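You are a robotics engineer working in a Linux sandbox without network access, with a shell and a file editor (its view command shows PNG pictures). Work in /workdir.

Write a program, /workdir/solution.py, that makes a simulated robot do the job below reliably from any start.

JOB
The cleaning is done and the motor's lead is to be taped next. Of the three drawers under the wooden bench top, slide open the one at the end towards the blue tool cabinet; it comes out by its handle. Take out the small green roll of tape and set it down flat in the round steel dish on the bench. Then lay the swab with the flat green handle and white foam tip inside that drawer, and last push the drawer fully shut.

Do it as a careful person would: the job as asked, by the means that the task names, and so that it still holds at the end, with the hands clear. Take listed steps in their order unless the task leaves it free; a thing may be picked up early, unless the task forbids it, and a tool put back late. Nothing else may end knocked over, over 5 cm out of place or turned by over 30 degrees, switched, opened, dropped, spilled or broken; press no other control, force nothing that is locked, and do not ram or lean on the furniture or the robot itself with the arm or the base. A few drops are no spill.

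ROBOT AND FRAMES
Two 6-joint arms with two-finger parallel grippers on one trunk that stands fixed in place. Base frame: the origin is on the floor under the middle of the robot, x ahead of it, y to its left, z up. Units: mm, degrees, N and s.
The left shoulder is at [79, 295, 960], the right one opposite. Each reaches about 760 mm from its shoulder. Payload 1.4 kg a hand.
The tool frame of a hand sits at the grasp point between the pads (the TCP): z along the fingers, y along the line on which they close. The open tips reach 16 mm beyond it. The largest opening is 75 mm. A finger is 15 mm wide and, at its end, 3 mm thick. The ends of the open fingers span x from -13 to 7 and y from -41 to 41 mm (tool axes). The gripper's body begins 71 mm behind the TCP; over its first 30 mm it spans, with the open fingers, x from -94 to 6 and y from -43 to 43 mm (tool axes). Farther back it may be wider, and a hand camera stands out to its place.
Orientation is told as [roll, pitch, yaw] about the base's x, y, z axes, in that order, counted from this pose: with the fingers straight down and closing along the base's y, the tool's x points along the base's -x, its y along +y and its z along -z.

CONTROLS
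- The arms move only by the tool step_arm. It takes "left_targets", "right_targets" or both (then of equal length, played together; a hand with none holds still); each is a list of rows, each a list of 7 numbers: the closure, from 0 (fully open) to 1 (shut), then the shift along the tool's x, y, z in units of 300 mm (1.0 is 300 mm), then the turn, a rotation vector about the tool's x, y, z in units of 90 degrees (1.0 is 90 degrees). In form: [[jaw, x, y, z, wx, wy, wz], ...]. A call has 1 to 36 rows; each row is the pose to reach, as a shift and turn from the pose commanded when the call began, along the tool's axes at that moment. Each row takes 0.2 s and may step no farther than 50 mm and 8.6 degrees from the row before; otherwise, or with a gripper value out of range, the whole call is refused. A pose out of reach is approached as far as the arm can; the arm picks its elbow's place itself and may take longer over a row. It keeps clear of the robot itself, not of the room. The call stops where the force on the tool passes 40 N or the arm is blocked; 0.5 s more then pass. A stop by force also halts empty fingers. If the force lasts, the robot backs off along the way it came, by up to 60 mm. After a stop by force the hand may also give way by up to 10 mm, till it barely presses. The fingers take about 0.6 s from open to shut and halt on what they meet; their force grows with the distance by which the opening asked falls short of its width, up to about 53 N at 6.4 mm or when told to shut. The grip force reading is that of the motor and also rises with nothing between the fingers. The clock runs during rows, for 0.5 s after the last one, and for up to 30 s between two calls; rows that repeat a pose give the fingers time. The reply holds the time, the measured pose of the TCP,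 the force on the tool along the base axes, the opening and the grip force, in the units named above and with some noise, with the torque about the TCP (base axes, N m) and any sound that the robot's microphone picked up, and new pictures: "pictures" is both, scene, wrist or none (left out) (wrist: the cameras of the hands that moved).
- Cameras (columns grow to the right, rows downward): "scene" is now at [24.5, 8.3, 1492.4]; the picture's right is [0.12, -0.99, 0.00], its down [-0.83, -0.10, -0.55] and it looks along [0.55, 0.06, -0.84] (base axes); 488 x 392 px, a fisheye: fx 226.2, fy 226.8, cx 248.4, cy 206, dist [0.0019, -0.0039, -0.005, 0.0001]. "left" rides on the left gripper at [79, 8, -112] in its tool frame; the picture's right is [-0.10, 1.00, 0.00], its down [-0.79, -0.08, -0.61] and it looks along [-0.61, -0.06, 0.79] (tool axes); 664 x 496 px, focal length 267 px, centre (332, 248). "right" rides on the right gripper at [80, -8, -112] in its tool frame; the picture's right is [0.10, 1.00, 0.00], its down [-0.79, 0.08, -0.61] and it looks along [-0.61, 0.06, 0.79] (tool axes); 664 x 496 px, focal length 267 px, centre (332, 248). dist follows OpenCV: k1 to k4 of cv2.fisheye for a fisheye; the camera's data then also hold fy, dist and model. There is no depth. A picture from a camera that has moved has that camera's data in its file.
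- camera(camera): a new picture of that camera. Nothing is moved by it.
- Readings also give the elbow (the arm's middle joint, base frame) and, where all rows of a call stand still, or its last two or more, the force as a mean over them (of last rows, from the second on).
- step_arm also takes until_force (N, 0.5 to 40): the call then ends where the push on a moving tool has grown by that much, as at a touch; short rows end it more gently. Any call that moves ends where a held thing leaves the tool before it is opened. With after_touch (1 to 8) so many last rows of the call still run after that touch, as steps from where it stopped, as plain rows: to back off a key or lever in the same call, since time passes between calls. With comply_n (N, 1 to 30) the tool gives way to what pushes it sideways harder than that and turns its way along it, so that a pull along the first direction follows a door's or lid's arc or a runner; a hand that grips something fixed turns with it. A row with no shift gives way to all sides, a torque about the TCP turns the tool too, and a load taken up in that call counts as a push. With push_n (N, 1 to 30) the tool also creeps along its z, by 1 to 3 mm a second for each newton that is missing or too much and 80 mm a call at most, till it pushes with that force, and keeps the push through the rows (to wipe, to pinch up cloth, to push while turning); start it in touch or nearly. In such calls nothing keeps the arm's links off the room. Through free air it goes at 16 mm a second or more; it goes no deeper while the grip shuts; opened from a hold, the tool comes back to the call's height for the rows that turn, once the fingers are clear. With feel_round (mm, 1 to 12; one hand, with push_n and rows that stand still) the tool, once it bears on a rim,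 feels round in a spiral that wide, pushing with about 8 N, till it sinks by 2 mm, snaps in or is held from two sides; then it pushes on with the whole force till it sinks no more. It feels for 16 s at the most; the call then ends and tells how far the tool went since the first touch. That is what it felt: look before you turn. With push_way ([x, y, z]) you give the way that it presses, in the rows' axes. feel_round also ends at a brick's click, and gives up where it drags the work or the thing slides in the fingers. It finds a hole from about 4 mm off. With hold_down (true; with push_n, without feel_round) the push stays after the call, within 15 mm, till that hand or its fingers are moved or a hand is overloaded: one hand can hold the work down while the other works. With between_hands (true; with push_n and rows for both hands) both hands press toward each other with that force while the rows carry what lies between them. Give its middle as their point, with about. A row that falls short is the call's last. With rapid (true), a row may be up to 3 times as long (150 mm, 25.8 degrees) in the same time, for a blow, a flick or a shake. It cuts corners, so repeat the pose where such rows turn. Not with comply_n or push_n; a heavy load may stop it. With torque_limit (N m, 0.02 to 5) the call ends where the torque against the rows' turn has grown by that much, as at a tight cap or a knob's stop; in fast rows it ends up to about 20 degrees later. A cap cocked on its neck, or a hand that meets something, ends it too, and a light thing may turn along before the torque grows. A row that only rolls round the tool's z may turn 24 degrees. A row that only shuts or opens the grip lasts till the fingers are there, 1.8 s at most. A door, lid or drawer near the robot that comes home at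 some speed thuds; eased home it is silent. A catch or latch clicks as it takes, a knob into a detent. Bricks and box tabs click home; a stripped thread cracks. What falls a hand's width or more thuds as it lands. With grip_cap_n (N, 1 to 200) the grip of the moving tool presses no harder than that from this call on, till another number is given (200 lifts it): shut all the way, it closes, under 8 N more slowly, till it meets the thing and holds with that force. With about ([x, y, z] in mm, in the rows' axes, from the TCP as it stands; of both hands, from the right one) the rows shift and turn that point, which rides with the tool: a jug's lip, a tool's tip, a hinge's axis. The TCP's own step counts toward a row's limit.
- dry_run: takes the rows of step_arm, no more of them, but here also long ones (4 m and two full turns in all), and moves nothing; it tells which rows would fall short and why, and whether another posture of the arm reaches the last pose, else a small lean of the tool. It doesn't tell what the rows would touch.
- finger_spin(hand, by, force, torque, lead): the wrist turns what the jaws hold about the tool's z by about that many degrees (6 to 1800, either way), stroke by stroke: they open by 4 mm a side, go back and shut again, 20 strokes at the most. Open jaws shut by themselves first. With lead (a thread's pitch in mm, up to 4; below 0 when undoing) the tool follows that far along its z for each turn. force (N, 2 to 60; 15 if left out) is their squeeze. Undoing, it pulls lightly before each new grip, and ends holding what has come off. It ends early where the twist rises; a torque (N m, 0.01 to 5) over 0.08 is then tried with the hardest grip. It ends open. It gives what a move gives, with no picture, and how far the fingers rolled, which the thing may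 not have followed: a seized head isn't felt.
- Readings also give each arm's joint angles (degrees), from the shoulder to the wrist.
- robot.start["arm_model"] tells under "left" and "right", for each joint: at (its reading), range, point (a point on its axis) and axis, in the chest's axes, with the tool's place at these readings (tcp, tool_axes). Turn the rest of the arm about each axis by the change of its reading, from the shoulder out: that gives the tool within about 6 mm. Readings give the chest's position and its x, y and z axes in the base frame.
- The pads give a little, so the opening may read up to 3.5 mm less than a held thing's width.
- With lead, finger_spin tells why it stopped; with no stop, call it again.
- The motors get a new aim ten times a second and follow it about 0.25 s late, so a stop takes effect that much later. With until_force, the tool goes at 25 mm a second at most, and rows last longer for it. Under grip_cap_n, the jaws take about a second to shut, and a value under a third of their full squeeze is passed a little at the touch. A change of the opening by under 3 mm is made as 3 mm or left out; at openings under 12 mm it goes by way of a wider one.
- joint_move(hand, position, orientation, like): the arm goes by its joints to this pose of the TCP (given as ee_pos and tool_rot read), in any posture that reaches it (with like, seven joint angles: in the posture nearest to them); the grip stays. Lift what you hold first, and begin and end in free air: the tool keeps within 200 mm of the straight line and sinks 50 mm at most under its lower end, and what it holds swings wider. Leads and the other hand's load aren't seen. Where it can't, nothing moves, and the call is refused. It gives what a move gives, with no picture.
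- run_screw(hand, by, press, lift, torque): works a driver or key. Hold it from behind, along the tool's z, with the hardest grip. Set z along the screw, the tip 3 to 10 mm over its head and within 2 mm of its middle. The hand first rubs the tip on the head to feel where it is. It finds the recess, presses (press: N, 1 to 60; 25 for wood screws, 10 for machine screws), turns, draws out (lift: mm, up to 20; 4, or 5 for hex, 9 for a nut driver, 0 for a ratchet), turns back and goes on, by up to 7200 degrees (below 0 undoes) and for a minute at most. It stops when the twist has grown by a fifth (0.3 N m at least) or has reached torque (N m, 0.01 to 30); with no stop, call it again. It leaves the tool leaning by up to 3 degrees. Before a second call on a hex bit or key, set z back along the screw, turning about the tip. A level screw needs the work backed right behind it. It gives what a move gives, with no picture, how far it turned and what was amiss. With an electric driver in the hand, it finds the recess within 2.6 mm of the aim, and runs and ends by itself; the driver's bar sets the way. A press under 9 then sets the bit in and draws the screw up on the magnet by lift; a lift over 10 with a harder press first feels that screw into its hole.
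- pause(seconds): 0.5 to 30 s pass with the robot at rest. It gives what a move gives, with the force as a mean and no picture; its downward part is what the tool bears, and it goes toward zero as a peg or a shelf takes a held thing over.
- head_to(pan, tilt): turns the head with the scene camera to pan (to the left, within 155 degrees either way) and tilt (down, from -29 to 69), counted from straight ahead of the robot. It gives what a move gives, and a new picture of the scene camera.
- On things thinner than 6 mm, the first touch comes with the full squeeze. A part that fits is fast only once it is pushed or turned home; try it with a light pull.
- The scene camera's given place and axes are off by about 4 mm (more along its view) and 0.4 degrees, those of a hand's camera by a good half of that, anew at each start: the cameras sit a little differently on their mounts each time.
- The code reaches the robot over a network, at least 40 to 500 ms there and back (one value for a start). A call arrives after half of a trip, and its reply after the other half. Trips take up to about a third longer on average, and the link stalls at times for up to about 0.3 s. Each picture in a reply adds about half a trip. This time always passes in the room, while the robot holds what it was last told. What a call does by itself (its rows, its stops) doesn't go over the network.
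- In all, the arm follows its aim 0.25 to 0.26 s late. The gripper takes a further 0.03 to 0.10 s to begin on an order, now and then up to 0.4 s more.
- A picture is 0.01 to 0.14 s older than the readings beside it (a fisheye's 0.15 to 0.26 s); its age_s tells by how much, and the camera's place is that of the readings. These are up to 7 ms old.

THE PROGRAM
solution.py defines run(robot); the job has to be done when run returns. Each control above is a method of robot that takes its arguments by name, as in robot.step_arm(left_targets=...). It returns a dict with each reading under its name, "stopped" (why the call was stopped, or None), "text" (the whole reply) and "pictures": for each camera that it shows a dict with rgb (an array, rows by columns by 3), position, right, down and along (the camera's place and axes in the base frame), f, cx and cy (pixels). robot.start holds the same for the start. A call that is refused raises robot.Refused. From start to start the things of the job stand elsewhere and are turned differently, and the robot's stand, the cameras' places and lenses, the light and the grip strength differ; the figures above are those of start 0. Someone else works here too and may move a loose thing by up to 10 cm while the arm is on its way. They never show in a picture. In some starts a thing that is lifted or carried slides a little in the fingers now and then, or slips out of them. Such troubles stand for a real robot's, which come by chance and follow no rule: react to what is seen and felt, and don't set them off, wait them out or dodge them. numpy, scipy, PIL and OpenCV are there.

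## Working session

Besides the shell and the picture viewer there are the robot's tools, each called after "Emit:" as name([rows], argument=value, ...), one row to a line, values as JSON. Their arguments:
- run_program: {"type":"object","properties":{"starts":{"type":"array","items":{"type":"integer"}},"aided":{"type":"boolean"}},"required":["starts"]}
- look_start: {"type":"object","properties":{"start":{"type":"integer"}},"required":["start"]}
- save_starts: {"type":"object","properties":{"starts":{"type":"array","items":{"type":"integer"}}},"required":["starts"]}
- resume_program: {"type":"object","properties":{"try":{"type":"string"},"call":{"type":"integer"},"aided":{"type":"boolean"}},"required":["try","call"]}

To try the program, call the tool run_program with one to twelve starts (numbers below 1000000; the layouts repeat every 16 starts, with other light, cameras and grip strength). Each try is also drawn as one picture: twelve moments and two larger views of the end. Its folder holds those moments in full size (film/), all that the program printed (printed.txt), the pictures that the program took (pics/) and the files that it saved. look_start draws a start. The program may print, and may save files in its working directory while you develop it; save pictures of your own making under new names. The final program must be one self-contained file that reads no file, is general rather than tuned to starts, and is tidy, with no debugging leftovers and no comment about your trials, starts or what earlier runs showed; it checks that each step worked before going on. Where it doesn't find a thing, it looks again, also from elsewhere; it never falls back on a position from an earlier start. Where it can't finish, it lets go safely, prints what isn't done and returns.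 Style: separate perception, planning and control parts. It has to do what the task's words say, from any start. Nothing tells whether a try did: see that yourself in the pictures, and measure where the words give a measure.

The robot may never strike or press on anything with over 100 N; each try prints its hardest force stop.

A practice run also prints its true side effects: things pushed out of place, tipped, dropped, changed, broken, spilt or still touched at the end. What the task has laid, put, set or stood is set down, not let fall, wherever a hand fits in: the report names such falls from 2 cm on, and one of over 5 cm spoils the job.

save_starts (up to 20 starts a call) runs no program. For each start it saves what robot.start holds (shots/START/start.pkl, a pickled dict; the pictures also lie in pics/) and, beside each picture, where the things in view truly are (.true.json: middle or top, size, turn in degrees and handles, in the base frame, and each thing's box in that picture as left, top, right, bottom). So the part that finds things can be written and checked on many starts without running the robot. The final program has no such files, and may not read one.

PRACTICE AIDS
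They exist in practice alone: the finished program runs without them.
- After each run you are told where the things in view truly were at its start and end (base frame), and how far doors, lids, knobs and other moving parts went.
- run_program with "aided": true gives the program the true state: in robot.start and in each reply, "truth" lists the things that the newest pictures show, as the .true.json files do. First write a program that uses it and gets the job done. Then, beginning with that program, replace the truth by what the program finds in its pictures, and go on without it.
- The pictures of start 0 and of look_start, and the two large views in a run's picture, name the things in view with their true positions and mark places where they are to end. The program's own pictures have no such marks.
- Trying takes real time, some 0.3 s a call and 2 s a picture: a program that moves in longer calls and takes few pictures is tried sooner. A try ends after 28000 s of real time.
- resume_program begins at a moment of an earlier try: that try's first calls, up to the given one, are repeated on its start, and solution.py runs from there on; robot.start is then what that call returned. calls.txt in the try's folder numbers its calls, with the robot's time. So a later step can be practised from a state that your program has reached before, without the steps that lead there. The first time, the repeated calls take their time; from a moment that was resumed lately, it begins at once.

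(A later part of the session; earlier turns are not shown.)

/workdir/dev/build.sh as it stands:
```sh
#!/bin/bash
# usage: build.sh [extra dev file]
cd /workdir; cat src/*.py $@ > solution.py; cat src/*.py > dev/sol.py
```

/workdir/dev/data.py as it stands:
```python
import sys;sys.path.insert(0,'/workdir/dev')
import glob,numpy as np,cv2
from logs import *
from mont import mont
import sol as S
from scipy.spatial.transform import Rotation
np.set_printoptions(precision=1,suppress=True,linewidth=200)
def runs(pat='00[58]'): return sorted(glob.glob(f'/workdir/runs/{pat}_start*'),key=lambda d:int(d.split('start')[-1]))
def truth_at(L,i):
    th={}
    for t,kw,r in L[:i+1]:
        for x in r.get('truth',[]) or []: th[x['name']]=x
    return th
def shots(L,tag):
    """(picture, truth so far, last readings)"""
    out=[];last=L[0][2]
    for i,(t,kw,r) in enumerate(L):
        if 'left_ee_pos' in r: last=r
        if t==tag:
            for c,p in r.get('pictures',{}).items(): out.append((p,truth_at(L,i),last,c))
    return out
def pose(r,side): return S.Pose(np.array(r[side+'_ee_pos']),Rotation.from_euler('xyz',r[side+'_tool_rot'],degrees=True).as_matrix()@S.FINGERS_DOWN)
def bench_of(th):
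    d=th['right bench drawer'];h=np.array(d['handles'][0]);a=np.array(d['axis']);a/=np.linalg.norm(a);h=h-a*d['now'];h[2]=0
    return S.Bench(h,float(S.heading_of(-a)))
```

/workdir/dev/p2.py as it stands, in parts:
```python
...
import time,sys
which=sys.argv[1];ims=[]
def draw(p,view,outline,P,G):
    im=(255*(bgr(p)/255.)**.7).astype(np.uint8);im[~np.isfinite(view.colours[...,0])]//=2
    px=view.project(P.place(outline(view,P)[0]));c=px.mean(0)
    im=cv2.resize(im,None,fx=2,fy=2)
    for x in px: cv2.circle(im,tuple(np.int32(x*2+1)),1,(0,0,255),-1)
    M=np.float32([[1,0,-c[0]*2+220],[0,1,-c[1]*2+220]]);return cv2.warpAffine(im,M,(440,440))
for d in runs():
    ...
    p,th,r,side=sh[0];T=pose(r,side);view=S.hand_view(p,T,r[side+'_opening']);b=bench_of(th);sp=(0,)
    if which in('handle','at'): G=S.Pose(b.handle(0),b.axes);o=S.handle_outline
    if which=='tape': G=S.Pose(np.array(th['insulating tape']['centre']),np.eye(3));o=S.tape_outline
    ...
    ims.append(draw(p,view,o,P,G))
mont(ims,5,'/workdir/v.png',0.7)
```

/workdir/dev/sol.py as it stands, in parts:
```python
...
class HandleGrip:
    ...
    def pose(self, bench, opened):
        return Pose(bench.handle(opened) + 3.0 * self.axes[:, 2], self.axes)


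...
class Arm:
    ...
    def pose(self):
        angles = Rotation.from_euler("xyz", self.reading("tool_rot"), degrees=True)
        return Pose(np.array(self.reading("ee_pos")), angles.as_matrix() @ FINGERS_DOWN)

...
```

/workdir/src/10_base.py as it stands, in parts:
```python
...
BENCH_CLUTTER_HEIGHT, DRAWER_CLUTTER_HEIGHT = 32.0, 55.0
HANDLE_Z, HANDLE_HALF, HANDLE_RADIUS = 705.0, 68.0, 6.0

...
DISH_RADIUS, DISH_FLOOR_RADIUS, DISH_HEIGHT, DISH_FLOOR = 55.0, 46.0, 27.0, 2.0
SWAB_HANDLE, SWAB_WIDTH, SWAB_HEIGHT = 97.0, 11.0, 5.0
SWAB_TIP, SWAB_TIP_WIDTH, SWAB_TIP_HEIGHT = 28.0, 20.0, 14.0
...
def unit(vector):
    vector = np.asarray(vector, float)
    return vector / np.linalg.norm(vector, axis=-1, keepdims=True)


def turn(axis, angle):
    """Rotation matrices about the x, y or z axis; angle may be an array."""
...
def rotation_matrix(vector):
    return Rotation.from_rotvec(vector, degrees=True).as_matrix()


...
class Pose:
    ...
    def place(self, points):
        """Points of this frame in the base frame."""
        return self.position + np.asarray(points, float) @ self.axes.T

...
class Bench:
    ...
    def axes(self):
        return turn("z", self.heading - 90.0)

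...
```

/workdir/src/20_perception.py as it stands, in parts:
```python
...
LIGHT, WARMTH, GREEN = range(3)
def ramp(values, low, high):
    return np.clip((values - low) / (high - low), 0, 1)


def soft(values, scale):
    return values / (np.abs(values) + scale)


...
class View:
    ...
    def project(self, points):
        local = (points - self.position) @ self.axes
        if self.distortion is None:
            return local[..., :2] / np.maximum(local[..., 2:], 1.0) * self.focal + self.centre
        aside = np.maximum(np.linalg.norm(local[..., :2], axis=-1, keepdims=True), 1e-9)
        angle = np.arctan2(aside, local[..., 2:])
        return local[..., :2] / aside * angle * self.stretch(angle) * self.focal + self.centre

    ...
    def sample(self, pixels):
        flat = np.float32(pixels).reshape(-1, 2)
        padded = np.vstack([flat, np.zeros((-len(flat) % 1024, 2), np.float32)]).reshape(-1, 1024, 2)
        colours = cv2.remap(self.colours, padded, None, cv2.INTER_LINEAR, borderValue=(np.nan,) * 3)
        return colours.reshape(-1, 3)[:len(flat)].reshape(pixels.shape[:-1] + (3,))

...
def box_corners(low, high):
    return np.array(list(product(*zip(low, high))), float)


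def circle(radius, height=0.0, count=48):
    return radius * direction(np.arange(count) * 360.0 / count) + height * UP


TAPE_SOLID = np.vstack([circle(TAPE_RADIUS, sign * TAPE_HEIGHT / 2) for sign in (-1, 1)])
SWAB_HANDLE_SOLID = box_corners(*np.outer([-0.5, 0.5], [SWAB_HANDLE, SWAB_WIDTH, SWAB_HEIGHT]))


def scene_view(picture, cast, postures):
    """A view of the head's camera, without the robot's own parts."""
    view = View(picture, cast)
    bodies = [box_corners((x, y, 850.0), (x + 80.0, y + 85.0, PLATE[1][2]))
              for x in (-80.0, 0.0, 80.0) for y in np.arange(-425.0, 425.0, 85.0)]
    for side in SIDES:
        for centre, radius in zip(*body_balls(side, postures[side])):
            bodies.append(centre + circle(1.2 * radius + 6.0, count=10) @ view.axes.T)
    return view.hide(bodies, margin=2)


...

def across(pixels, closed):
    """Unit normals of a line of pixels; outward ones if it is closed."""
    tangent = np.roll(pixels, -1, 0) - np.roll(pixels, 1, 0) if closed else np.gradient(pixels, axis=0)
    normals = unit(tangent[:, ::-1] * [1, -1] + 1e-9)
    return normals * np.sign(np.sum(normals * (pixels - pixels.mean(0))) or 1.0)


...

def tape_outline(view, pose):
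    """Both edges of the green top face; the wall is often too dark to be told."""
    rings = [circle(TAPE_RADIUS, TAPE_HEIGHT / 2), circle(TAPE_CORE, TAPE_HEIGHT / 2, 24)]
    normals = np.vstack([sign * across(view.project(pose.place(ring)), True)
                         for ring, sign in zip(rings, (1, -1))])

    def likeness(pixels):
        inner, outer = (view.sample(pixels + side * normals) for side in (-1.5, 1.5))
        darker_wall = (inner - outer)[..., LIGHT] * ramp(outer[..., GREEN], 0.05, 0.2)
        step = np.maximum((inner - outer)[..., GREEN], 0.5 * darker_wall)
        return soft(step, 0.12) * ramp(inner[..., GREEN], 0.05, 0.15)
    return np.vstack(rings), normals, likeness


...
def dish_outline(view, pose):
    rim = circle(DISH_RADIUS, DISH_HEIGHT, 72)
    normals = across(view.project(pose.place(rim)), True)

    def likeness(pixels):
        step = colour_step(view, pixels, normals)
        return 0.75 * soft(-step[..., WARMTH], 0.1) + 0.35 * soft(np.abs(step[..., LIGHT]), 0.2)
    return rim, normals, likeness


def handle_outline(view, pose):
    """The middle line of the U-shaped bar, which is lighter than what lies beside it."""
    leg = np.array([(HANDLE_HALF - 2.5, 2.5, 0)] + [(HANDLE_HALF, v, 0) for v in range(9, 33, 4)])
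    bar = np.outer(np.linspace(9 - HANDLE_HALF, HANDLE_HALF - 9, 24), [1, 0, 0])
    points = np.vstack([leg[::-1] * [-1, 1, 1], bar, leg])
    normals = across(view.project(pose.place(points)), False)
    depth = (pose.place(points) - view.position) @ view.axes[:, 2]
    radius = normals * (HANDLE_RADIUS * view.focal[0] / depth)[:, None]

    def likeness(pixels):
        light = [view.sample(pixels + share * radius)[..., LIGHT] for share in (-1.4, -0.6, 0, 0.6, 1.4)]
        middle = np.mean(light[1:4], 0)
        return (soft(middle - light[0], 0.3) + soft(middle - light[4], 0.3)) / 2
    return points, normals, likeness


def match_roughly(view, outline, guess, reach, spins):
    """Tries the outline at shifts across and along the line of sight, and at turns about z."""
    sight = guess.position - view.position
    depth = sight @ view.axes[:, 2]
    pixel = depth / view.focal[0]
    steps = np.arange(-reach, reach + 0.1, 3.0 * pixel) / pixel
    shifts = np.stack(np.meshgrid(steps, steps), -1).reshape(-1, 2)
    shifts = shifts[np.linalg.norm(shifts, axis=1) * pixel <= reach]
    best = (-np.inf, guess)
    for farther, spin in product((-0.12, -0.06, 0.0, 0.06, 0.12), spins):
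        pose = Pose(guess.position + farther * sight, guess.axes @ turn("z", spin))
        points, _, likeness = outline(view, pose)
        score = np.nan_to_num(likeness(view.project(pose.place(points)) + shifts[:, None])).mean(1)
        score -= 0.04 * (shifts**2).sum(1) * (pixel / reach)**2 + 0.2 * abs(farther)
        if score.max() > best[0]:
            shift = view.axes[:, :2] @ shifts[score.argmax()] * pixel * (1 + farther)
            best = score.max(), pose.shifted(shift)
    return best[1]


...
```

View /workdir/v2.png

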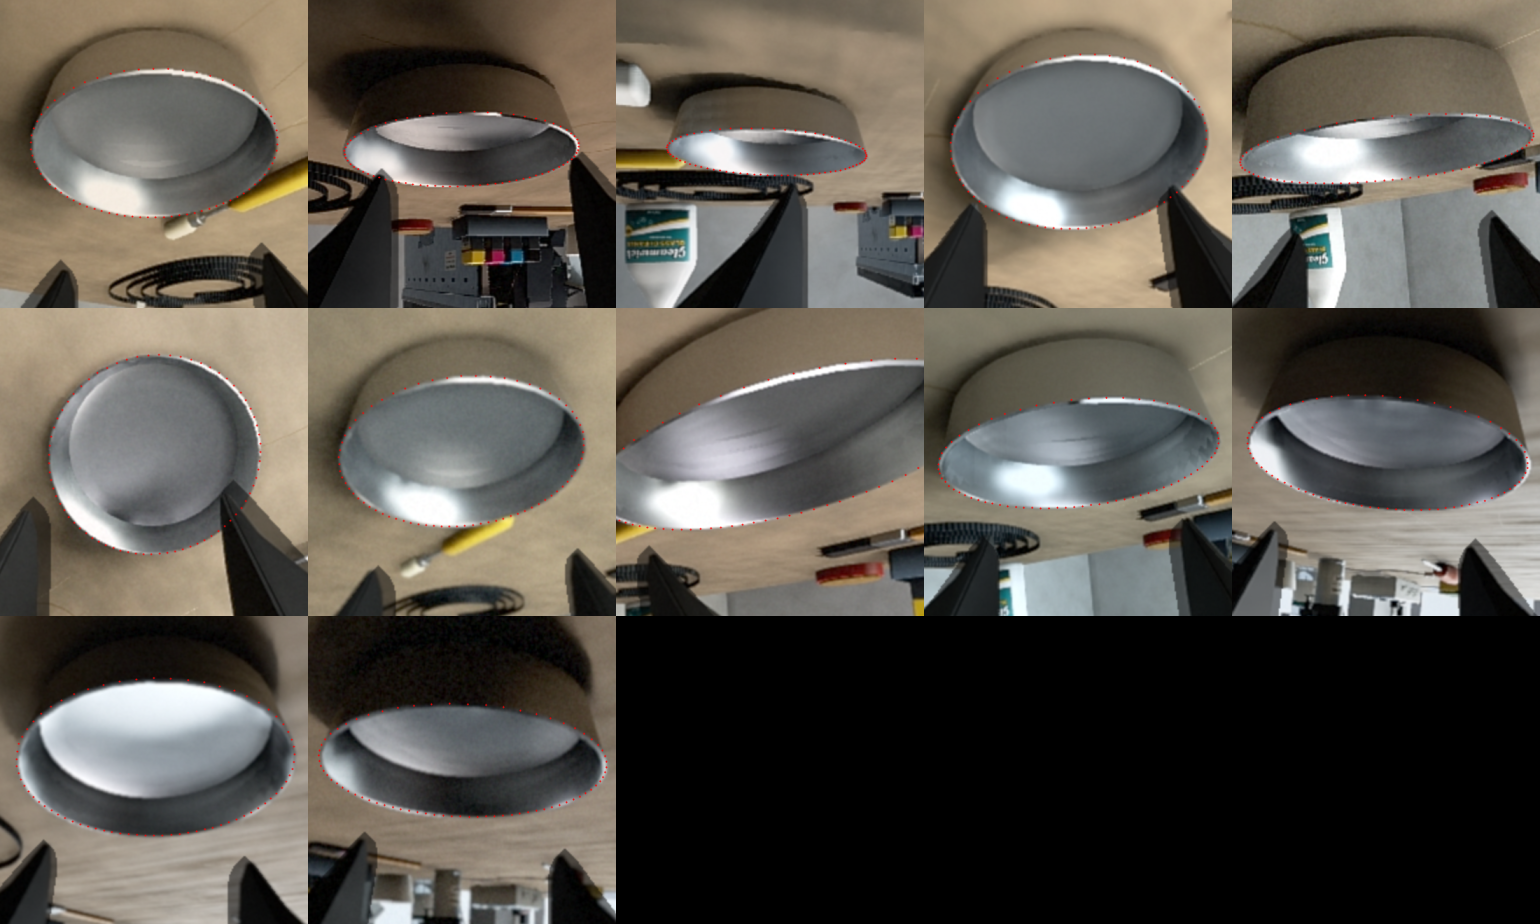

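View /workdir/v.png

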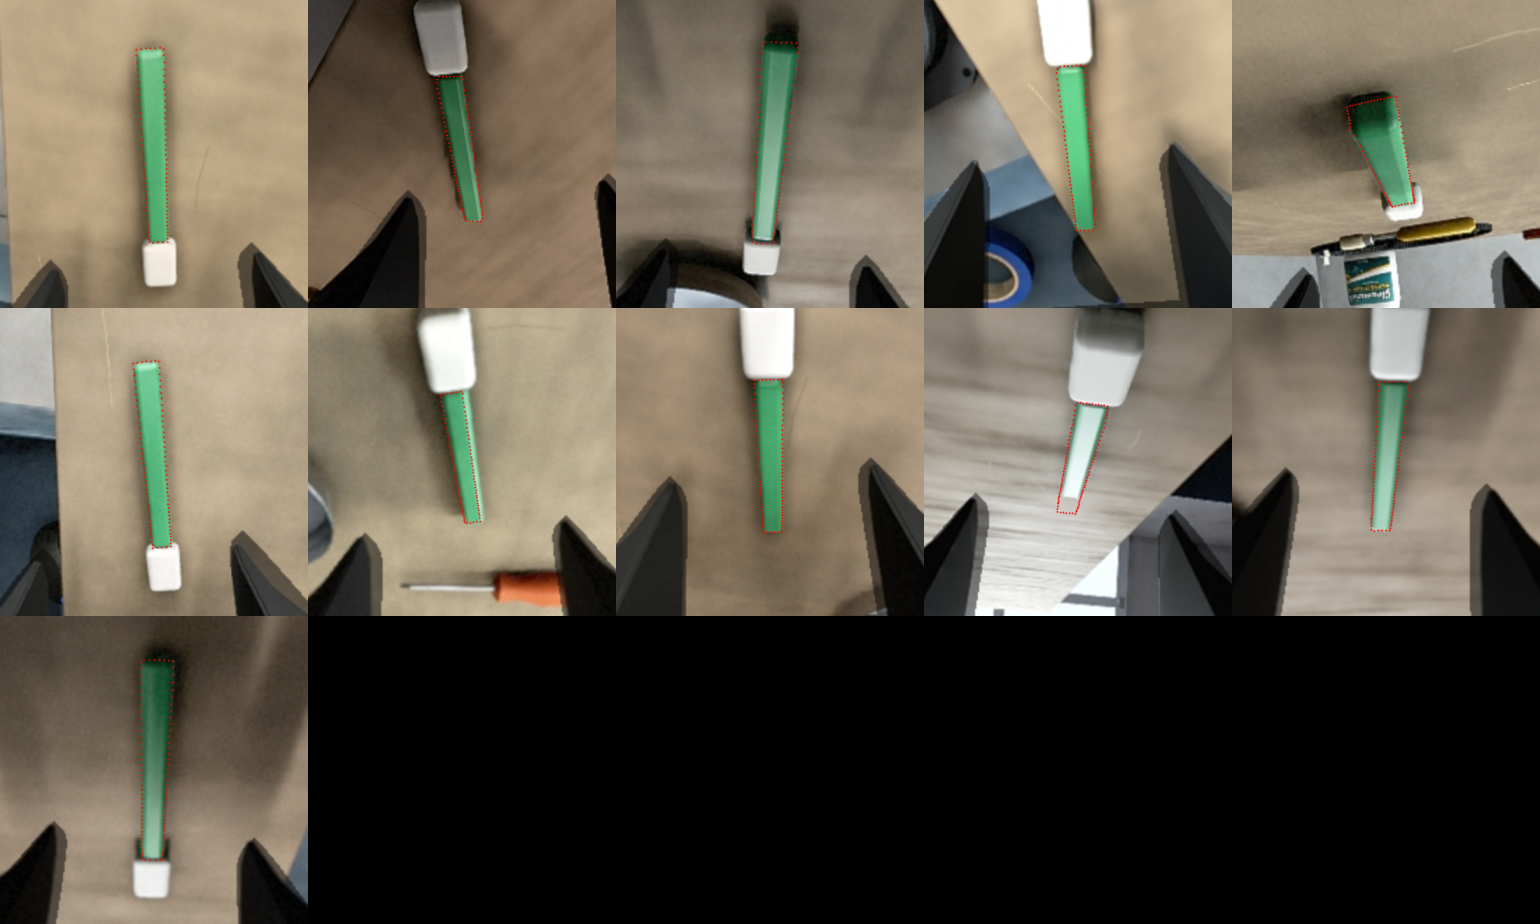

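```bash
cd /workdir && sed -i 's/SWAB_HANDLE, SWAB_WIDTH, SWAB_HEIGHT = 97.0, 11.0, 5.0/SWAB_HANDLE, SWAB_WIDTH, SWAB_HEIGHT = 97.0, 12.0, 8.0/' src/10_base.py && python3 - <<'E'
s=open('/workdir/src/20_perception.py').read()
s=s.replace('''SWAB_HANDLE_SOLID = box_corners(*np.outer([-0.5, 0.5], [SWAB_HANDLE, SWAB_WIDTH, SWAB_HEIGHT]))
''','''SWAB_HANDLE_SOLID = np.vstack([box_corners(-half, half) for half in np.array(
    [SWAB_HANDLE, SWAB_WIDTH, SWAB_HEIGHT]) / 2 - 1.8 * (1 - np.eye(3))])
''')
open('/workdir/src/20_perception.py','w').write(s)
E
dev/build.sh; cd dev; python3 p2.py swab | cut -c1-130;  python3 p2.py at | cut -c1-130; python3 p2.py handle | cut -c1-130
```

```text
16 l tilt 0 r 407 q 1.00 d [-0.8  6.8  4.3] tool [ 4.1  5.5 -4.3] rot [-0.   3.7  2.3] scatter [0.1 0.  0.5] 0.4s
17 l tilt 10 r 462 q 1.00 d [  4.8 -25.8  12.7] tool [ -6.6 -25.8 -12. ] rot [-1.2  2.9  3.4] scatter [3.2 0.5 2.3] 0.4s
18 r tilt 20 r 514 q 0.97 d [1.4 0.8 2.4] tool [-2.3 -0.3 -1.7] rot [ 0.7  0.2 -1.8] scatter [0.2 0.  0.7] 0.5s
19 l tilt 1 r 376 q 1.00 d [ 4.1 -6.   0.8] tool [-7.2  1.3 -0.8] rot [-0.7  2.5 -0.1] scatter [0.2 0.  0.5] 0.5s
20 l tilt 60 r 643 q 0.91 d [3.9 1.8 6. ] tool [-7.3 -0.7  0.7] rot [ 1.5 -2.2 -4.6] scatter [0.2 0.  0.5] 0.7s
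22 l tilt 1 r 315 q 1.00 d [1.2 6.8 3.5] tool [-2.4  6.4 -3.6] rot [-0.2  1.  -0.8] scatter [0.1 0.  0.4] 0.5s
23 l tilt 20 r 516 q 1.00 d [ 14.   16.3 -18. ] tool [-13.8  -2.7  24.3] rot [-2.8 -1.9 -1. ] scatter [ 3.7  0.2 11.2] 0.4s
25 l tilt 10 r 465 q 1.00 d [ 7.8 -4.7  6.7] tool [-10.1  -0.6  -5.1] rot [0.9 1.4 4.1] scatter [0.1 0.  0.3] 0.4s
27 r tilt 40 r 623 q 0.66 d [-4.9 -2.6  9.8] tool [ -2.3   1.8 -10.9] rot [ 1.9 -3.5  1. ] scatter [15.8  0.8 11.8] 0.4s
28 r tilt 10 r 502 q 1.00 d [3.6 5.7 6.9] tool [-7.6  1.8 -5.7] rot [ 2.3  5.2 -2.2] scatter [8.7 0.4 5. ] 0.3s
30 r tilt 10 r 506 q 0.96 d [5.9 4.7 3.5] tool [-8.  -0.9 -2.1] rot [-0.6 -2.1 -3.9] scatter [0.1 0.  0.3] 0.4s
16 l tilt 61 r 587 q 0.59 d [ 3.  -9.8  5.4] tool [-11.4   1.6  -1.6] rot [-2.2  3.9 -2.7] scatter [7.5 2.9 7.7] 0.2s
17 l tilt 60 r 421 q 0.86 d [ 4.1 -9.8 -0.3] tool [ 3.9 -4.6  8.7] rot [-0.6 -0.5  5. ] scatter [15.   2.3 14.6] 0.2s
18 l tilt 62 r 563 q 0.88 d [  4.5 -13.9  -9.2] tool [ 0.8  1.5 17.2] rot [-1.   3.5  3.4] scatter [ 2.6  0.1 18.7] 0.1s
19 r tilt 62 r 612 q 0.90 d [-2.2  5.7  1.7] tool [4.8 2.7 3.1] rot [-1.5  1.2  2.6] scatter [ 3.9  1.9 14.3] 0.1s
20 r tilt 61 r 702 q 0.50 d [-15.6   8.9  -4.2] tool [17.4 -6.  -2.1] rot [ 0.  -0.   2.5] scatter [ 3.1  1.1 22.6] 0.1s
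21 l tilt 63 r 462 q 0.48 d [-16.5 -15.4 -10.5] tool [19.3  9.8 12.1] rot [-0.4  2.  -1.6] scatter [7.  2.3 9. ] 0.1s
22 l tilt 68 r 460 q 0.62 d [-3.5 -1.6 -3.2] tool [ 2.8 -3.5 -2.1] rot [ 1.8  1.4 -0.8] scatter [10.1  3.9 16.7] 0.2s
23 r tilt 59 r 721 q 0.84 d [ 25.8  13.9 -21.9] tool [ 8.7  4.1 35.3] rot [-0.4  7.1 -0.2] scatter [ 1.5  2.8 33.7] 0.1s
24 l tilt 62 r 600 q 0.85 d [ 2.7  3.8 -1.2] tool [-4.3  1.4 -1.7] rot [ 0.8  0.  -1.5] scatter [23.1  0.6  7.7] 0.1s
25 r tilt 65 r 665 q 0.79 d [-0.2  6.  -0.8] tool [4.4 1.  4. ] rot [2.7 5.2 0. ] scatter [0.8 0.4 6. ] 0.2s
26 r tilt 60 r 702 q 0.89 d [ 1.3 12.3  6.7] tool [ 7.8 10.6  5. ] rot [0.2 2.6 1.1] scatter [ 1.8  1.1 10.5] 0.1s
27 l tilt 62 r 562 q 0.92 d [-0.8  6.7 -1.8] tool [-2.6  4.2 -4.9] rot [ 2.4  2.1 -0.7] scatter [0.9 0.2 3.7] 0.1s
28 l tilt 62 r 531 q 0.68 d [-5.   0.1  0.4] tool [ 4.4  1.5 -1.9] rot [1.3 1.4 0.5] scatter [ 2.7  2.1 17.6] 0.1s
29 l tilt 62 r 466 q 0.89 d [-2.3  0.8 -0.2] tool [ 1.6  1.3 -1.3] rot [ 2.   1.7 -0.5] scatter [1.  0.2 2.1] 0.2s
30 l tilt 62 r 563 q 0.88 d [ 1.4  5.3 -0.3] tool [-3.7  1.7 -3.8] rot [2.2 2.3 0.1] scatter [16.9  0.1  4.7] 0.1s
31 l tilt 62 r 503 q 0.81 d [  3.1 -19.7  -1.5] tool [ 6.  -6.7 17.9] rot [2.  2.8 0.6] scatter [ 3.8  3.4 17.4] 0.2s
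16 l tilt 60 r 554 q 0.84 d [ 7.8 -2.5  0.7] tool [-5.   2.7  6. ] rot [-3.  -0.9  2.1] scatter [4.6 0.8 9.7] 0.1s
17 l tilt 60 r 390 q 0.87 d [ 25.7 -20.8 -12.3] tool [-3.3 -5.7 34.7] rot [-1.5  6.4  6.3] scatter [27.1  3.7 30.1] 0.1s
18 l tilt 62 r 532 q 0.82 d [-7.  -1.2  1.3] tool [ 6.8  0.9 -1.9] rot [ 1.2 -0.3  4.8] scatter [ 4.5  0.3 16.7] 0.1s
19 r tilt 62 r 580 q 0.84 d [-7.1 -1.2  6.3] tool [ 6.7  2.5 -6.3] rot [-3.7  2.2  1.3] scatter [1.8 0.4 8.9] 0.1s
20 r tilt 60 r 662 q 0.61 d [-9.9  5.8 -6.6] tool [11.1 -7.1  0.8] rot [0.3 0.3 2.9] scatter [24.4  3.3 16.3] 0.1s
21 l tilt 62 r 437 q 0.83 d [ -0.5 -13.9  10.1] tool [  8.6 -13.5   6.4] rot [-1.3 -0.1  2. ] scatter [14.7  2.3 11. ] 0.1s
22 l tilt 68 r 423 q 0.82 d [ 0.6 11.7 -8.5] tool [ 8.8 -1.5 11.4] rot [-0.8  8.4  0.6] scatter [ 4.5  2.4 16.1] 0.1s
23 r tilt 60 r 683 q 0.89 d [ 23.2  14.6 -24.9] tool [ 6.   8.1 35.6] rot [-0.4  4.2 -1.2] scatter [ 2.1  3.3 44.6] 0.1s
24 l tilt 62 r 568 q 0.84 d [ 8.9 -1.4 -8.2] tool [-8.6  3.4  8. ] rot [ 2.6  3.1 -0.9] scatter [15.   0.5 17.6] 0.1s
25 r tilt 65 r 627 q 0.87 d [ 1.9  6.4 -2.1] tool [3.2 0.6 6.2] rot [ 5.6  3.1 -0.1] scatter [ 0.7  1.2 16.2] 0.1s
26 r tilt 60 r 663 q 0.92 d [ 9.7 20.4  3.7] tool [ 7.6 13.8 16.5] rot [5.4 7.4 0.2] scatter [ 1.7  3.  23.7] 0.1s
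27 l tilt 62 r 533 q 0.82 d [ 1.4  5.5 -4.1] tool [-4.4  5.  -2.1] rot [ 3.9  2.1 -0. ] scatter [ 4.7  0.2 41.4] 0.1s
28 l tilt 62 r 502 q 0.79 d [  5.3 -14.6  -7.7] tool [ 0.8 -0.4 17.3] rot [-1.1  3.   3.2] scatter [ 6.5  1.  20.4] 0.1s
29 l tilt 62 r 436 q 0.79 d [ 10.1 -26.5 -14.9] tool [ 0.7  0.1 32. ] rot [-1.2  0.4 -1.3] scatter [ 4.7  1.  30. ] 0.1s
30 l tilt 62 r 532 q 0.84 d [ 1.6  1.7 -1.7] tool [-2.4  1.5 -0. ] rot [1.3 1.4 0.9] scatter [ 1.   0.6 23.5] 0.1s
31 l tilt 62 r 470 q 0.82 d [ 17.  -37.8 -11.1] tool [ 0.3 -9.8 41.8] rot [-3.5  0.4 -0.5] scatter [ 4.9  3.2 39.8] 0.1s
```

View /workdir/v.png

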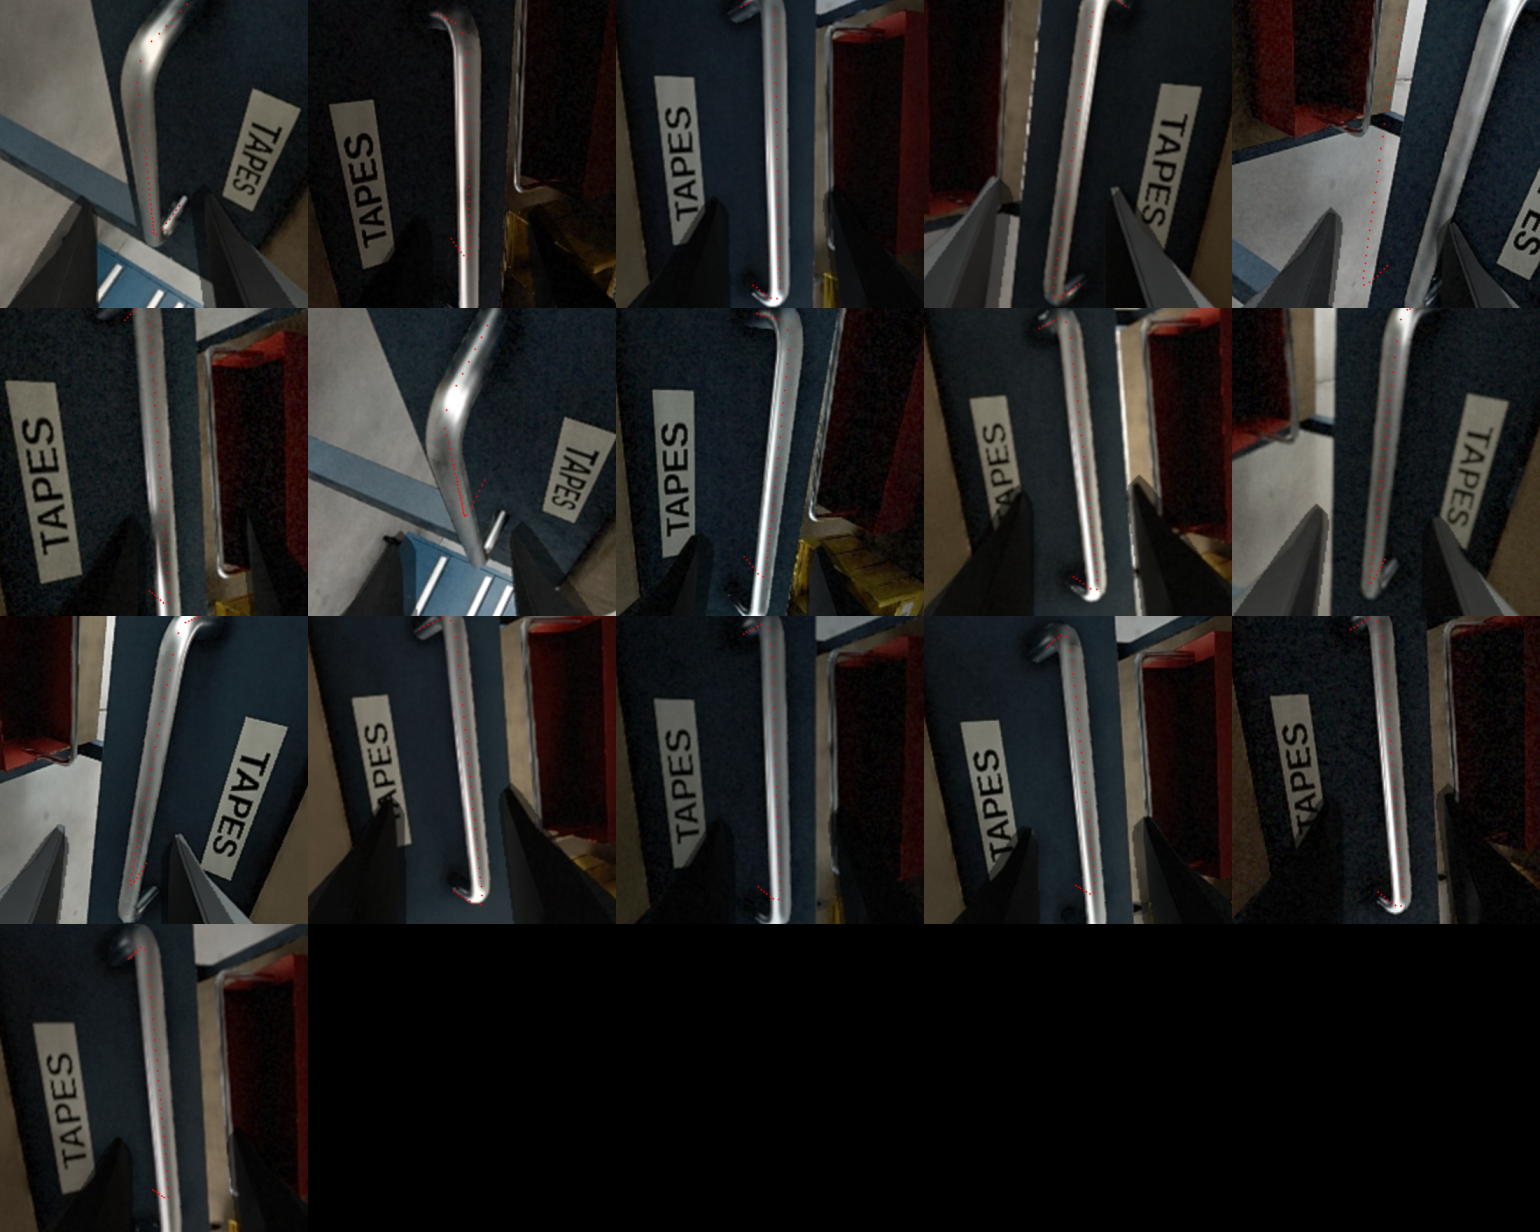

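```bash
cd /workdir && python3 - <<'E'
s=open('/workdir/src/20_perception.py').read()
a=s.index("def across(");b=s.index("def tape_outline")
s=s[:a]+'''def outward(pixels):
    """Unit normals of a closed line of pixels."""
    normals = unit((np.roll(pixels, -1, 0) - np.roll(pixels, 1, 0))[:, ::-1] * [1, -1] + 1e-9)
    return normals * np.sign(np.sum(normals * (pixels - pixels.mean(0))))


def silhouette(view, pose, solid, count):
    """Points on the outline of a convex body, closer together where it bends."""
    pixels = view.project(pose.place(solid))
    corners = cv2.convexHull(np.float32(pixels), returnPoints=False)[:, 0]
    corners = np.append(corners, corners[0])
    edges = np.diff(pixels[corners], axis=0)
    lengths = np.linalg.norm(edges, axis=1)
    weights = np.append(0, np.cumsum(lengths * np.where(lengths < 0.1 * lengths.sum(), 3.0, 1.0)))
    marks = np.linspace(0, weights[-1], count, endpoint=False)
    points = np.stack([np.interp(marks, weights, axis) for axis in solid[corners].T], 1)
    normals = unit(edges[np.searchsorted(weights, marks, "right") - 1, ::-1] * [1, -1] + 1e-9)
    return points, normals * np.sign(np.sum(normals * view.project(pose.place(points))
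                                            - normals * pixels.mean(0)))


def colour_step(view, pixels, normals, half_width=1.5):
    """Inner colour less outer colour."""
    return view.sample(pixels - half_width * normals) - view.sample(pixels + half_width * normals)


'''+s[b:]
s=s.replace("across(view.project(pose.place(ring)), True)","outward(view.project(pose.place(ring)))").replace("across(view.project(pose.place(rim)), True)","outward(view.project(pose.place(rim)))")
a=s.index("def handle_outline");b=s.index("def match_roughly")
s=s[:a]+'''def handle_outline(view, pose):
    """The steel bar, which is lighter and less blue than the drawer behind it."""
    points, normals = silhouette(view, pose, HANDLE_SOLID, 80)

    def likeness(pixels):
        step = colour_step(view, pixels, normals, 2.0)
        return 0.7 * soft(step[..., LIGHT], 0.3) + 0.4 * soft(step[..., WARMTH], 0.15)
    return points, normals, likeness


'''+s[b:]
s=s.replace('''

def scene_view(''','''HANDLE_SOLID = np.vstack([circle(HANDLE_RADIUS, count=16) @ turn("x", angle) + [sign * HANDLE_HALF, 0, 0]
                          for angle in range(0, 180, 20) for sign in (-1, 1)])


def scene_view(''',1)
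s=s.replace("def match_roughly(view, outline, guess, reach, spins):\n    \"\"\"Tries the outline at shifts across and along the line of sight, and at turns about z.\"\"\"","def match_roughly(view, outline, guess, reach, spins):\n    \"\"\"Tries the outline at shifts across and along the line of sight, and at turns about it.\"\"\"")
s=s.replace("guess.axes @ turn(\"z\", spin))","rotation_matrix(spin * unit(sight)) @ guess.axes)")
open('/workdir/src/20_perception.py','w').write(s)
E
sed -i 's/HANDLE_Z, HANDLE_HALF, HANDLE_RADIUS = 705.0, 68.0, 6.0/HANDLE_Z, HANDLE_HALF, HANDLE_RADIUS = 705.0, 66.0, 6.0/' src/10_base.py
sed -i 's/o=S.handle_outline/o=S.handle_outline;sp=(-6,-3,0,3,6)/; s/-c\[0\]\*2+220\],\[0,1,-c\[1\]\*2+220\]\]);return cv2.warpAffine(im,M,(440,440))/-c[0]*2+W\/2],[0,1,-c[1]*2+H\/2]]);return cv2.warpAffine(im,M,(W,H))/; s/^which=sys.argv\[1\];/which=sys.argv[1];W,H=(240,640) if which in("handle","at") else (440,440);/; s/mont(ims,5/mont(ims,2200\/\/W/' dev/p2.py
dev/build.sh; cd dev;python3 p2.py at | cut -c1-130;  python3 p2.py handle | cut -c1-130
```

```text
16 l tilt 61 r 587 q 0.62 d [ 5.8  4.2 -1. ] tool [2.2 3.2 6.1] rot [1.8 3.9 3.6] scatter [24.1 16.1  8.1] 0.5s
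17 l tilt 60 r 421 q 0.78 d [  6.2 -10.7  -1.3] tool [ 3.  -4.8 11. ] rot [-0.9 -1.   6.1] scatter [3.9 0.5 3.1] 0.5s
18 l tilt 62 r 563 q 1.00 d [ 11.  -25.1 -15.8] tool [-0.9  1.  31.6] rot [-2.   2.3  2.8] scatter [1.3 0.  0.6] 0.4s
19 r tilt 62 r 612 q 0.82 d [ 3.2 14.  -2. ] tool [ 3.1  4.4 13.5] rot [-0.2  2.1  2.9] scatter [0.1 0.1 1.2] 0.4s
20 r tilt 61 r 702 q 0.69 d [-11.4  11.5  -8.1] tool [16.2 -7.   4. ] rot [ 0.1 -1.   4.1] scatter [18.7  0.6 10.6] 0.4s
21 l tilt 63 r 462 q 0.92 d [ -9.2 -19.3  11.2] tool [ 18.8 -12.9   7.9] rot [0.4 1.4 2.4] scatter [0.3 0.2 1.8] 0.4s
22 l tilt 68 r 460 q 0.57 d [-6.4  6.8 -3.5] tool [9.8 0.5 1.7] rot [2.8 0.3 1.7] scatter [12.1  8.9 24.1] 0.4s
23 r tilt 59 r 721 q 0.89 d [ 15.5  11.5 -14.8] tool [ 3.1  2.7 24. ] rot [ 1.7 -7.9  0.8] scatter [12.4  0.4  2.9] 0.4s
24 l tilt 62 r 600 q 0.74 d [  9.8 -22.7 -12.5] tool [-0.4 -0.9 27.6] rot [-0.1 -1.9 -1.6] scatter [9.  0.1 3.1] 0.5s
25 r tilt 65 r 665 q 0.84 d [ 8.5 12.  -4.2] tool [ 2.5  2.3 14.9] rot [-0.3 -4.3  0.5] scatter [1.8 0.1 1.5] 0.4s
26 r tilt 60 r 702 q 0.84 d [10.8 21.   2.3] tool [ 7.2 13.2 18.4] rot [ 1.4 -4.5  2.1] scatter [5.3 0.3 2.1] 0.6s
27 l tilt 62 r 562 q 0.96 d [ 17.  -21.5 -18.7] tool [-8.4  2.6 32.1] rot [ 0.2 -3.2 -1.6] scatter [5.6 0.  1.2] 0.3s
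28 l tilt 62 r 531 q 0.86 d [ 10.2 -23.8 -12.3] tool [-0.2 -1.4 28.6] rot [-1.2  3.   3. ] scatter [0.2 0.1 1.1] 0.3s
29 l tilt 62 r 466 q 0.97 d [ 13.3 -24.7 -14.4] tool [-3.1 -0.9 31.3] rot [-0.6  3.2 -1. ] scatter [0.3 0.  0.6] 0.4s
30 l tilt 62 r 563 q 0.69 d [  5.9 -22.7 -12.1] tool [ 3.1  0.3 26.2] rot [-1.   4.2 -0.3] scatter [13.   0.2  2.2] 0.4s
31 l tilt 62 r 503 q 0.92 d [  7.3 -24.8  -4.3] tool [ 4.2 -7.6 24.8] rot [0.4 2.7 0.7] scatter [0.3 0.  0.7] 0.5s
16 l tilt 60 r 554 q 0.70 d [15.1 -5.2 -2.8] tool [-8.7  1.6 13.5] rot [-0.7 -2.5  1.7] scatter [10.   2.2  7.4] 0.4s
17 l tilt 60 r 390 q 0.84 d [ 4.  -3.4  2.5] tool [-0.4 -4.7  3.3] rot [-1.1 -8.1  6.2] scatter [7.7 0.9 4.3] 0.3s
18 l tilt 62 r 532 q 0.94 d [ 1.7 -8.8 -4.7] tool [ 1.7  0.4 10. ] rot [ 2.9 -0.6  5.4] scatter [4.8 0.5 6.7] 0.3s
19 r tilt 62 r 580 q 0.91 d [-0.5  8.   1.1] tool [4.3 3.5 5.8] rot [-0.2 -2.1  3.2] scatter [0.4 0.  0.3] 0.3s
20 r tilt 60 r 662 q 0.60 d [-32.5  -4.8   6.6] tool [ 19.7  -7.5 -26.1] rot [-0.1  0.9  4. ] scatter [18.   1.3 13.3] 0.3s
21 l tilt 62 r 437 q 0.89 d [-9.1 -8.5 14.9] tool [ 14.4 -12.7  -3.1] rot [-3.8 -4.3  0.3] scatter [12.1  0.9  9.2] 0.6s
22 l tilt 68 r 423 q 0.59 d [ 3.   6.6 -3.2] tool [2.4 0.5 7.5] rot [ 0.5 -3.3  0.6] scatter [4.4 1.5 5.3] 0.3s
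23 r tilt 60 r 683 q 0.94 d [ 13.1   8.2 -16.6] tool [ 3.4  6.8 21.4] rot [ 2.1 -6.8  0.4] scatter [3.1 0.1 1.9] 0.3s
24 l tilt 62 r 568 q 0.93 d [ 13.7  -8.  -12.1] tool [-10.3   2.7  16.8] rot [ 0.2 -4.6 -1.6] scatter [0.3 0.  0.3] 0.3s
25 r tilt 65 r 627 q 0.89 d [ 5.8 10.  -3.6] tool [ 3.   1.4 11.7] rot [ 1.6 -3.1  0.6] scatter [1.  0.1 2.6] 0.3s
26 r tilt 60 r 663 q 0.90 d [14.6 17.4  3.6] tool [ 2.  14.4 17.8] rot [-1.6 -7.4  2. ] scatter [5.7 0.6 4.7] 0.3s
27 l tilt 62 r 533 q 0.90 d [ 10.5 -10.6 -14. ] tool [-6.5  4.7 18.8] rot [-0.8 -4.8 -1.7] scatter [3.8 0.1 2.6] 0.3s
28 l tilt 62 r 502 q 0.95 d [ 2.4 -9.1 -4.5] tool [ 1.3 -0.2 10.4] rot [ 4.5 -1.2  5.3] scatter [1.5 0.1 2.7] 0.3s
29 l tilt 62 r 436 q 0.94 d [ 3.9 -9.  -5.7] tool [-0.2  0.5 11.4] rot [ 3.6 -4.1  0.9] scatter [7.5 0.4 6.7] 0.5s
30 l tilt 62 r 532 q 0.91 d [ 6.2 -8.4 -6.9] tool [-2.8  0.8 12.2] rot [-0.4 -5.2  0.2] scatter [0.1 0.1 0.9] 0.3s
31 l tilt 62 r 470 q 0.93 d [ -0.  -12.4   3.3] tool [ 6.2 -7.2  8.6] rot [ 3.4 -5.2  2. ] scatter [4.8 0.3 3.6] 0.3s
```

View /workdir/v.png

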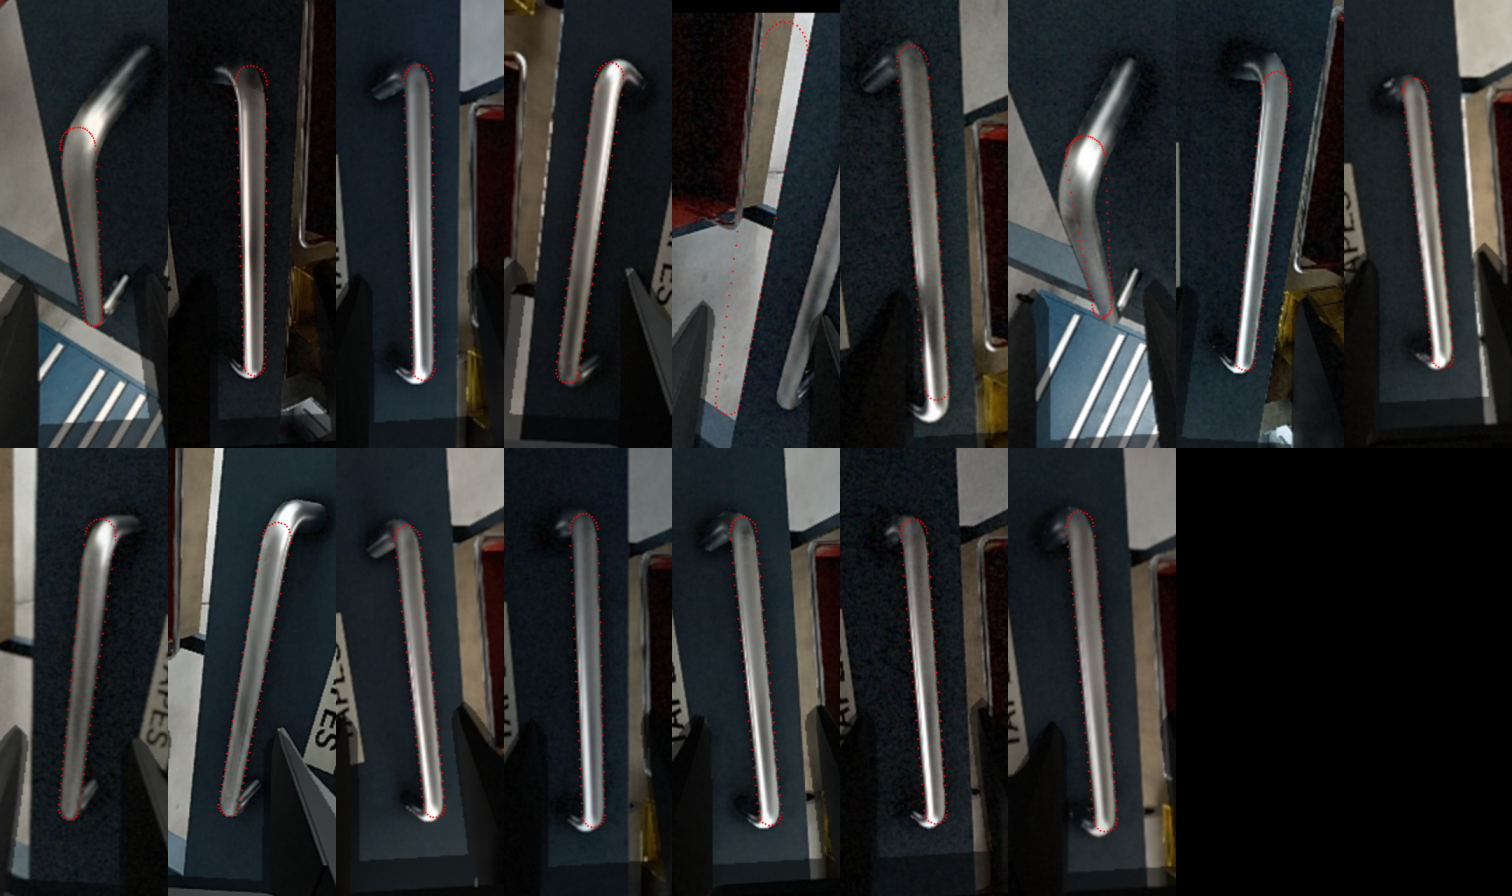

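```bash
cd /workdir && python3 - <<'E'
s=open('/workdir/src/20_perception.py').read()
a=s.index("def handle_outline");b=s.index("def match_roughly")
s=s[:a]+'''def handle_outline(view, pose):
    """The steel bar, which is lighter and less blue than the drawer on both sides of it."""
    points, normals = silhouette(view, pose, HANDLE_SOLID, 80)
    depth = (pose.place(points) - view.position) @ view.axes[:, 2]
    width = (2 * HANDLE_RADIUS * view.focal[0] / depth)[:, None]
    flank = np.abs(points[:, 0]) < HANDLE_HALF

    def likeness(pixels):
        def strength(step):
            return 0.7 * soft(step[..., LIGHT], 0.3) + 0.4 * soft(step[..., WARMTH], 0.15)
        far_side = strength(view.sample(pixels - 0.5 * width * normals)
                            - view.sample(pixels - (1.2 * width + 2) * normals))
        doubt = np.where(flank, ramp(np.nan_to_num(far_side, nan=0.3), 0.3, 0.0), 0)
        return strength(colour_step(view, pixels, normals, 2.0)) * (1 - 0.7 * doubt)
    return points, normals, likeness


'''+s[b:]
open('/workdir/src/20_perception.py','w').write(s)
E
sed -i 's/705.0, 66.0, 6.0/705.0, 64.0, 5.0/' src/10_base.py
dev/build.sh; cd dev;python3 p2.py at | cut -c1-4,22-130 | sed 's/ d \[[^]]*\]//' > /tmp/a;  python3 p2.py handle | cut -c22-130| sed 's/ d \[[^]]*\]//' >/tmp/b; paste /tmp/a /tmp/b | sed 's/scatter/sc/g; s/ [0-9.]*s//g'
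```

```text
16 l0.61 tool [ 8.4  3.4 -5.9] rot [1.7 5.  3.8]c [4.4 9.3 0.7]	0.59 tool [ 0.5  2.9 -7. ] rot [ 0.1 -1.7  2.5]c [5.1 1.3 9.9]
17 l0.84 tool [ 3.8 -3.9 -4.8] rot [-0.2  3.4  6.3]c [3.5 0.4 0.8]	0.84 tool [  3.5  -3.8 -14.2] rot [-0.   0.   6.6]c [0.1 0.  0.6]
18 l1.00 tool [ 3.   1.4 11.9] rot [-1.5  5.1  3. ]c [0.2 0.  0.3]	0.93 tool [5.2 0.6 1.6] rot [-1.3  0.1  3.9]c [2.3 0.2 0.8]
19 r0.86 tool [ 6.2  2.3 -5.2] rot [-0.6  5.1  2.7]c [0.9 0.2 1.9]	0.95 tool [  5.5   2.1 -10.9] rot [-1.5 10.4  1.6]c [0.6 0.1 1. ]
20 r0.70 tool [ 24.8  -6.6 -11.4] rot [-0.   4.1  3.7]c [13.5  3.1 37.8]	0.47 tool [32.1 -3.6 -3.3] rot [-0.2 -2.5  4.1]c [14.   0.9 17.4]
21 l0.96 tool [ 20.3 -10.  -13.3] rot [0.5 2.7 2.4]c [1.  0.4 3.1]	0.91 tool [ 18.  -10.5 -21.6] rot [-0.6 -3.5  1.8]c [6.1 0.7 2.2]
22 l0.24 tool [15.5  0.3 16.2] rot [1.4 0.1 0.8]c [ 5.5 13.2 12.2]	0.54 tool [ 12.3   2.5 -10.9] rot [ 1.9 -2.1  1.5]c [8.4 1.  7.7]
23 r0.89 tool [8.  1.7 9.3] rot [-0.6 -1.4  0.1]c [9.  0.1 1.3]	0.89 tool [9.4 5.3 3.2] rot [-0.1 -0.7 -0.3]c [3.  0.1 1.1]
24 l0.86 tool [-2.4  1.2 -0.5] rot [ 0.4 -3.6 -1.8]c [0.3 0.  0.4]	0.93 tool [-8.1  3.2 -0.6] rot [ 0.5  9.1 -0.7]c [20.3  0.4  6.3]
25 r0.80 tool [ 8.2  1.  -1.9] rot [-1.   2.6  0.1]c [2.5 0.1 1.1]	0.85 tool [ 8.2  0.1 -9.6] rot [-0.8  7.1  0.1]c [0.5 0.1 2.2]
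26 r0.86 tool [10.8 10.7  1. ] rot [-0.8  0.2  1.3]c [2.9 0.1 0.9]	0.88 tool [11.  11.7 -2.9] rot [-0.1 -0.2  1.3]c [1.5 0.1 1.3]
27 l0.95 tool [-2.5  3.5  7.7] rot [ 0.1 -3.  -1.6]c [15.7  0.4  5.9]	0.90 tool [-2.3  4.7  5.8] rot [ 0.5 -0.9 -1.1]c [0.6 0.  0.4]
28 l0.83 tool [ 5.  -0.3  2.7] rot [-1.   0.4  2.7]c [0.5 0.1 1. ]	0.97 tool [4.3 0.4 0.2] rot [-0.5  1.9  3.6]c [0.1 0.  0.4]
29 l0.94 tool [1.8 0.6 9.1] rot [-0.1  3.4 -0.9]c [0.3 0.  0.7]	0.95 tool [3.5 0.8 2.9] rot [ 0.2 -3.4 -0.4]c [1.1 0.  0.7]
30 l0.86 tool [-3.5  1.2  3.9] rot [-0.2  3.5 -0.4]c [0.9 0.1 3. ]	0.91 tool [ 0.7  1.3 -0.8] rot [0.3 1.  0.8]c [0.5 0.  0.6]
31 l0.83 tool [ 9.6 -5.1 -1.3] rot [ 0.5 -0.7  0.6]c [0.4 0.  1.6]	0.89 tool [ 8.3 -6.1 -3.8] rot [0.8 1.5 1.7]c [1.8 0.  1.5]
```

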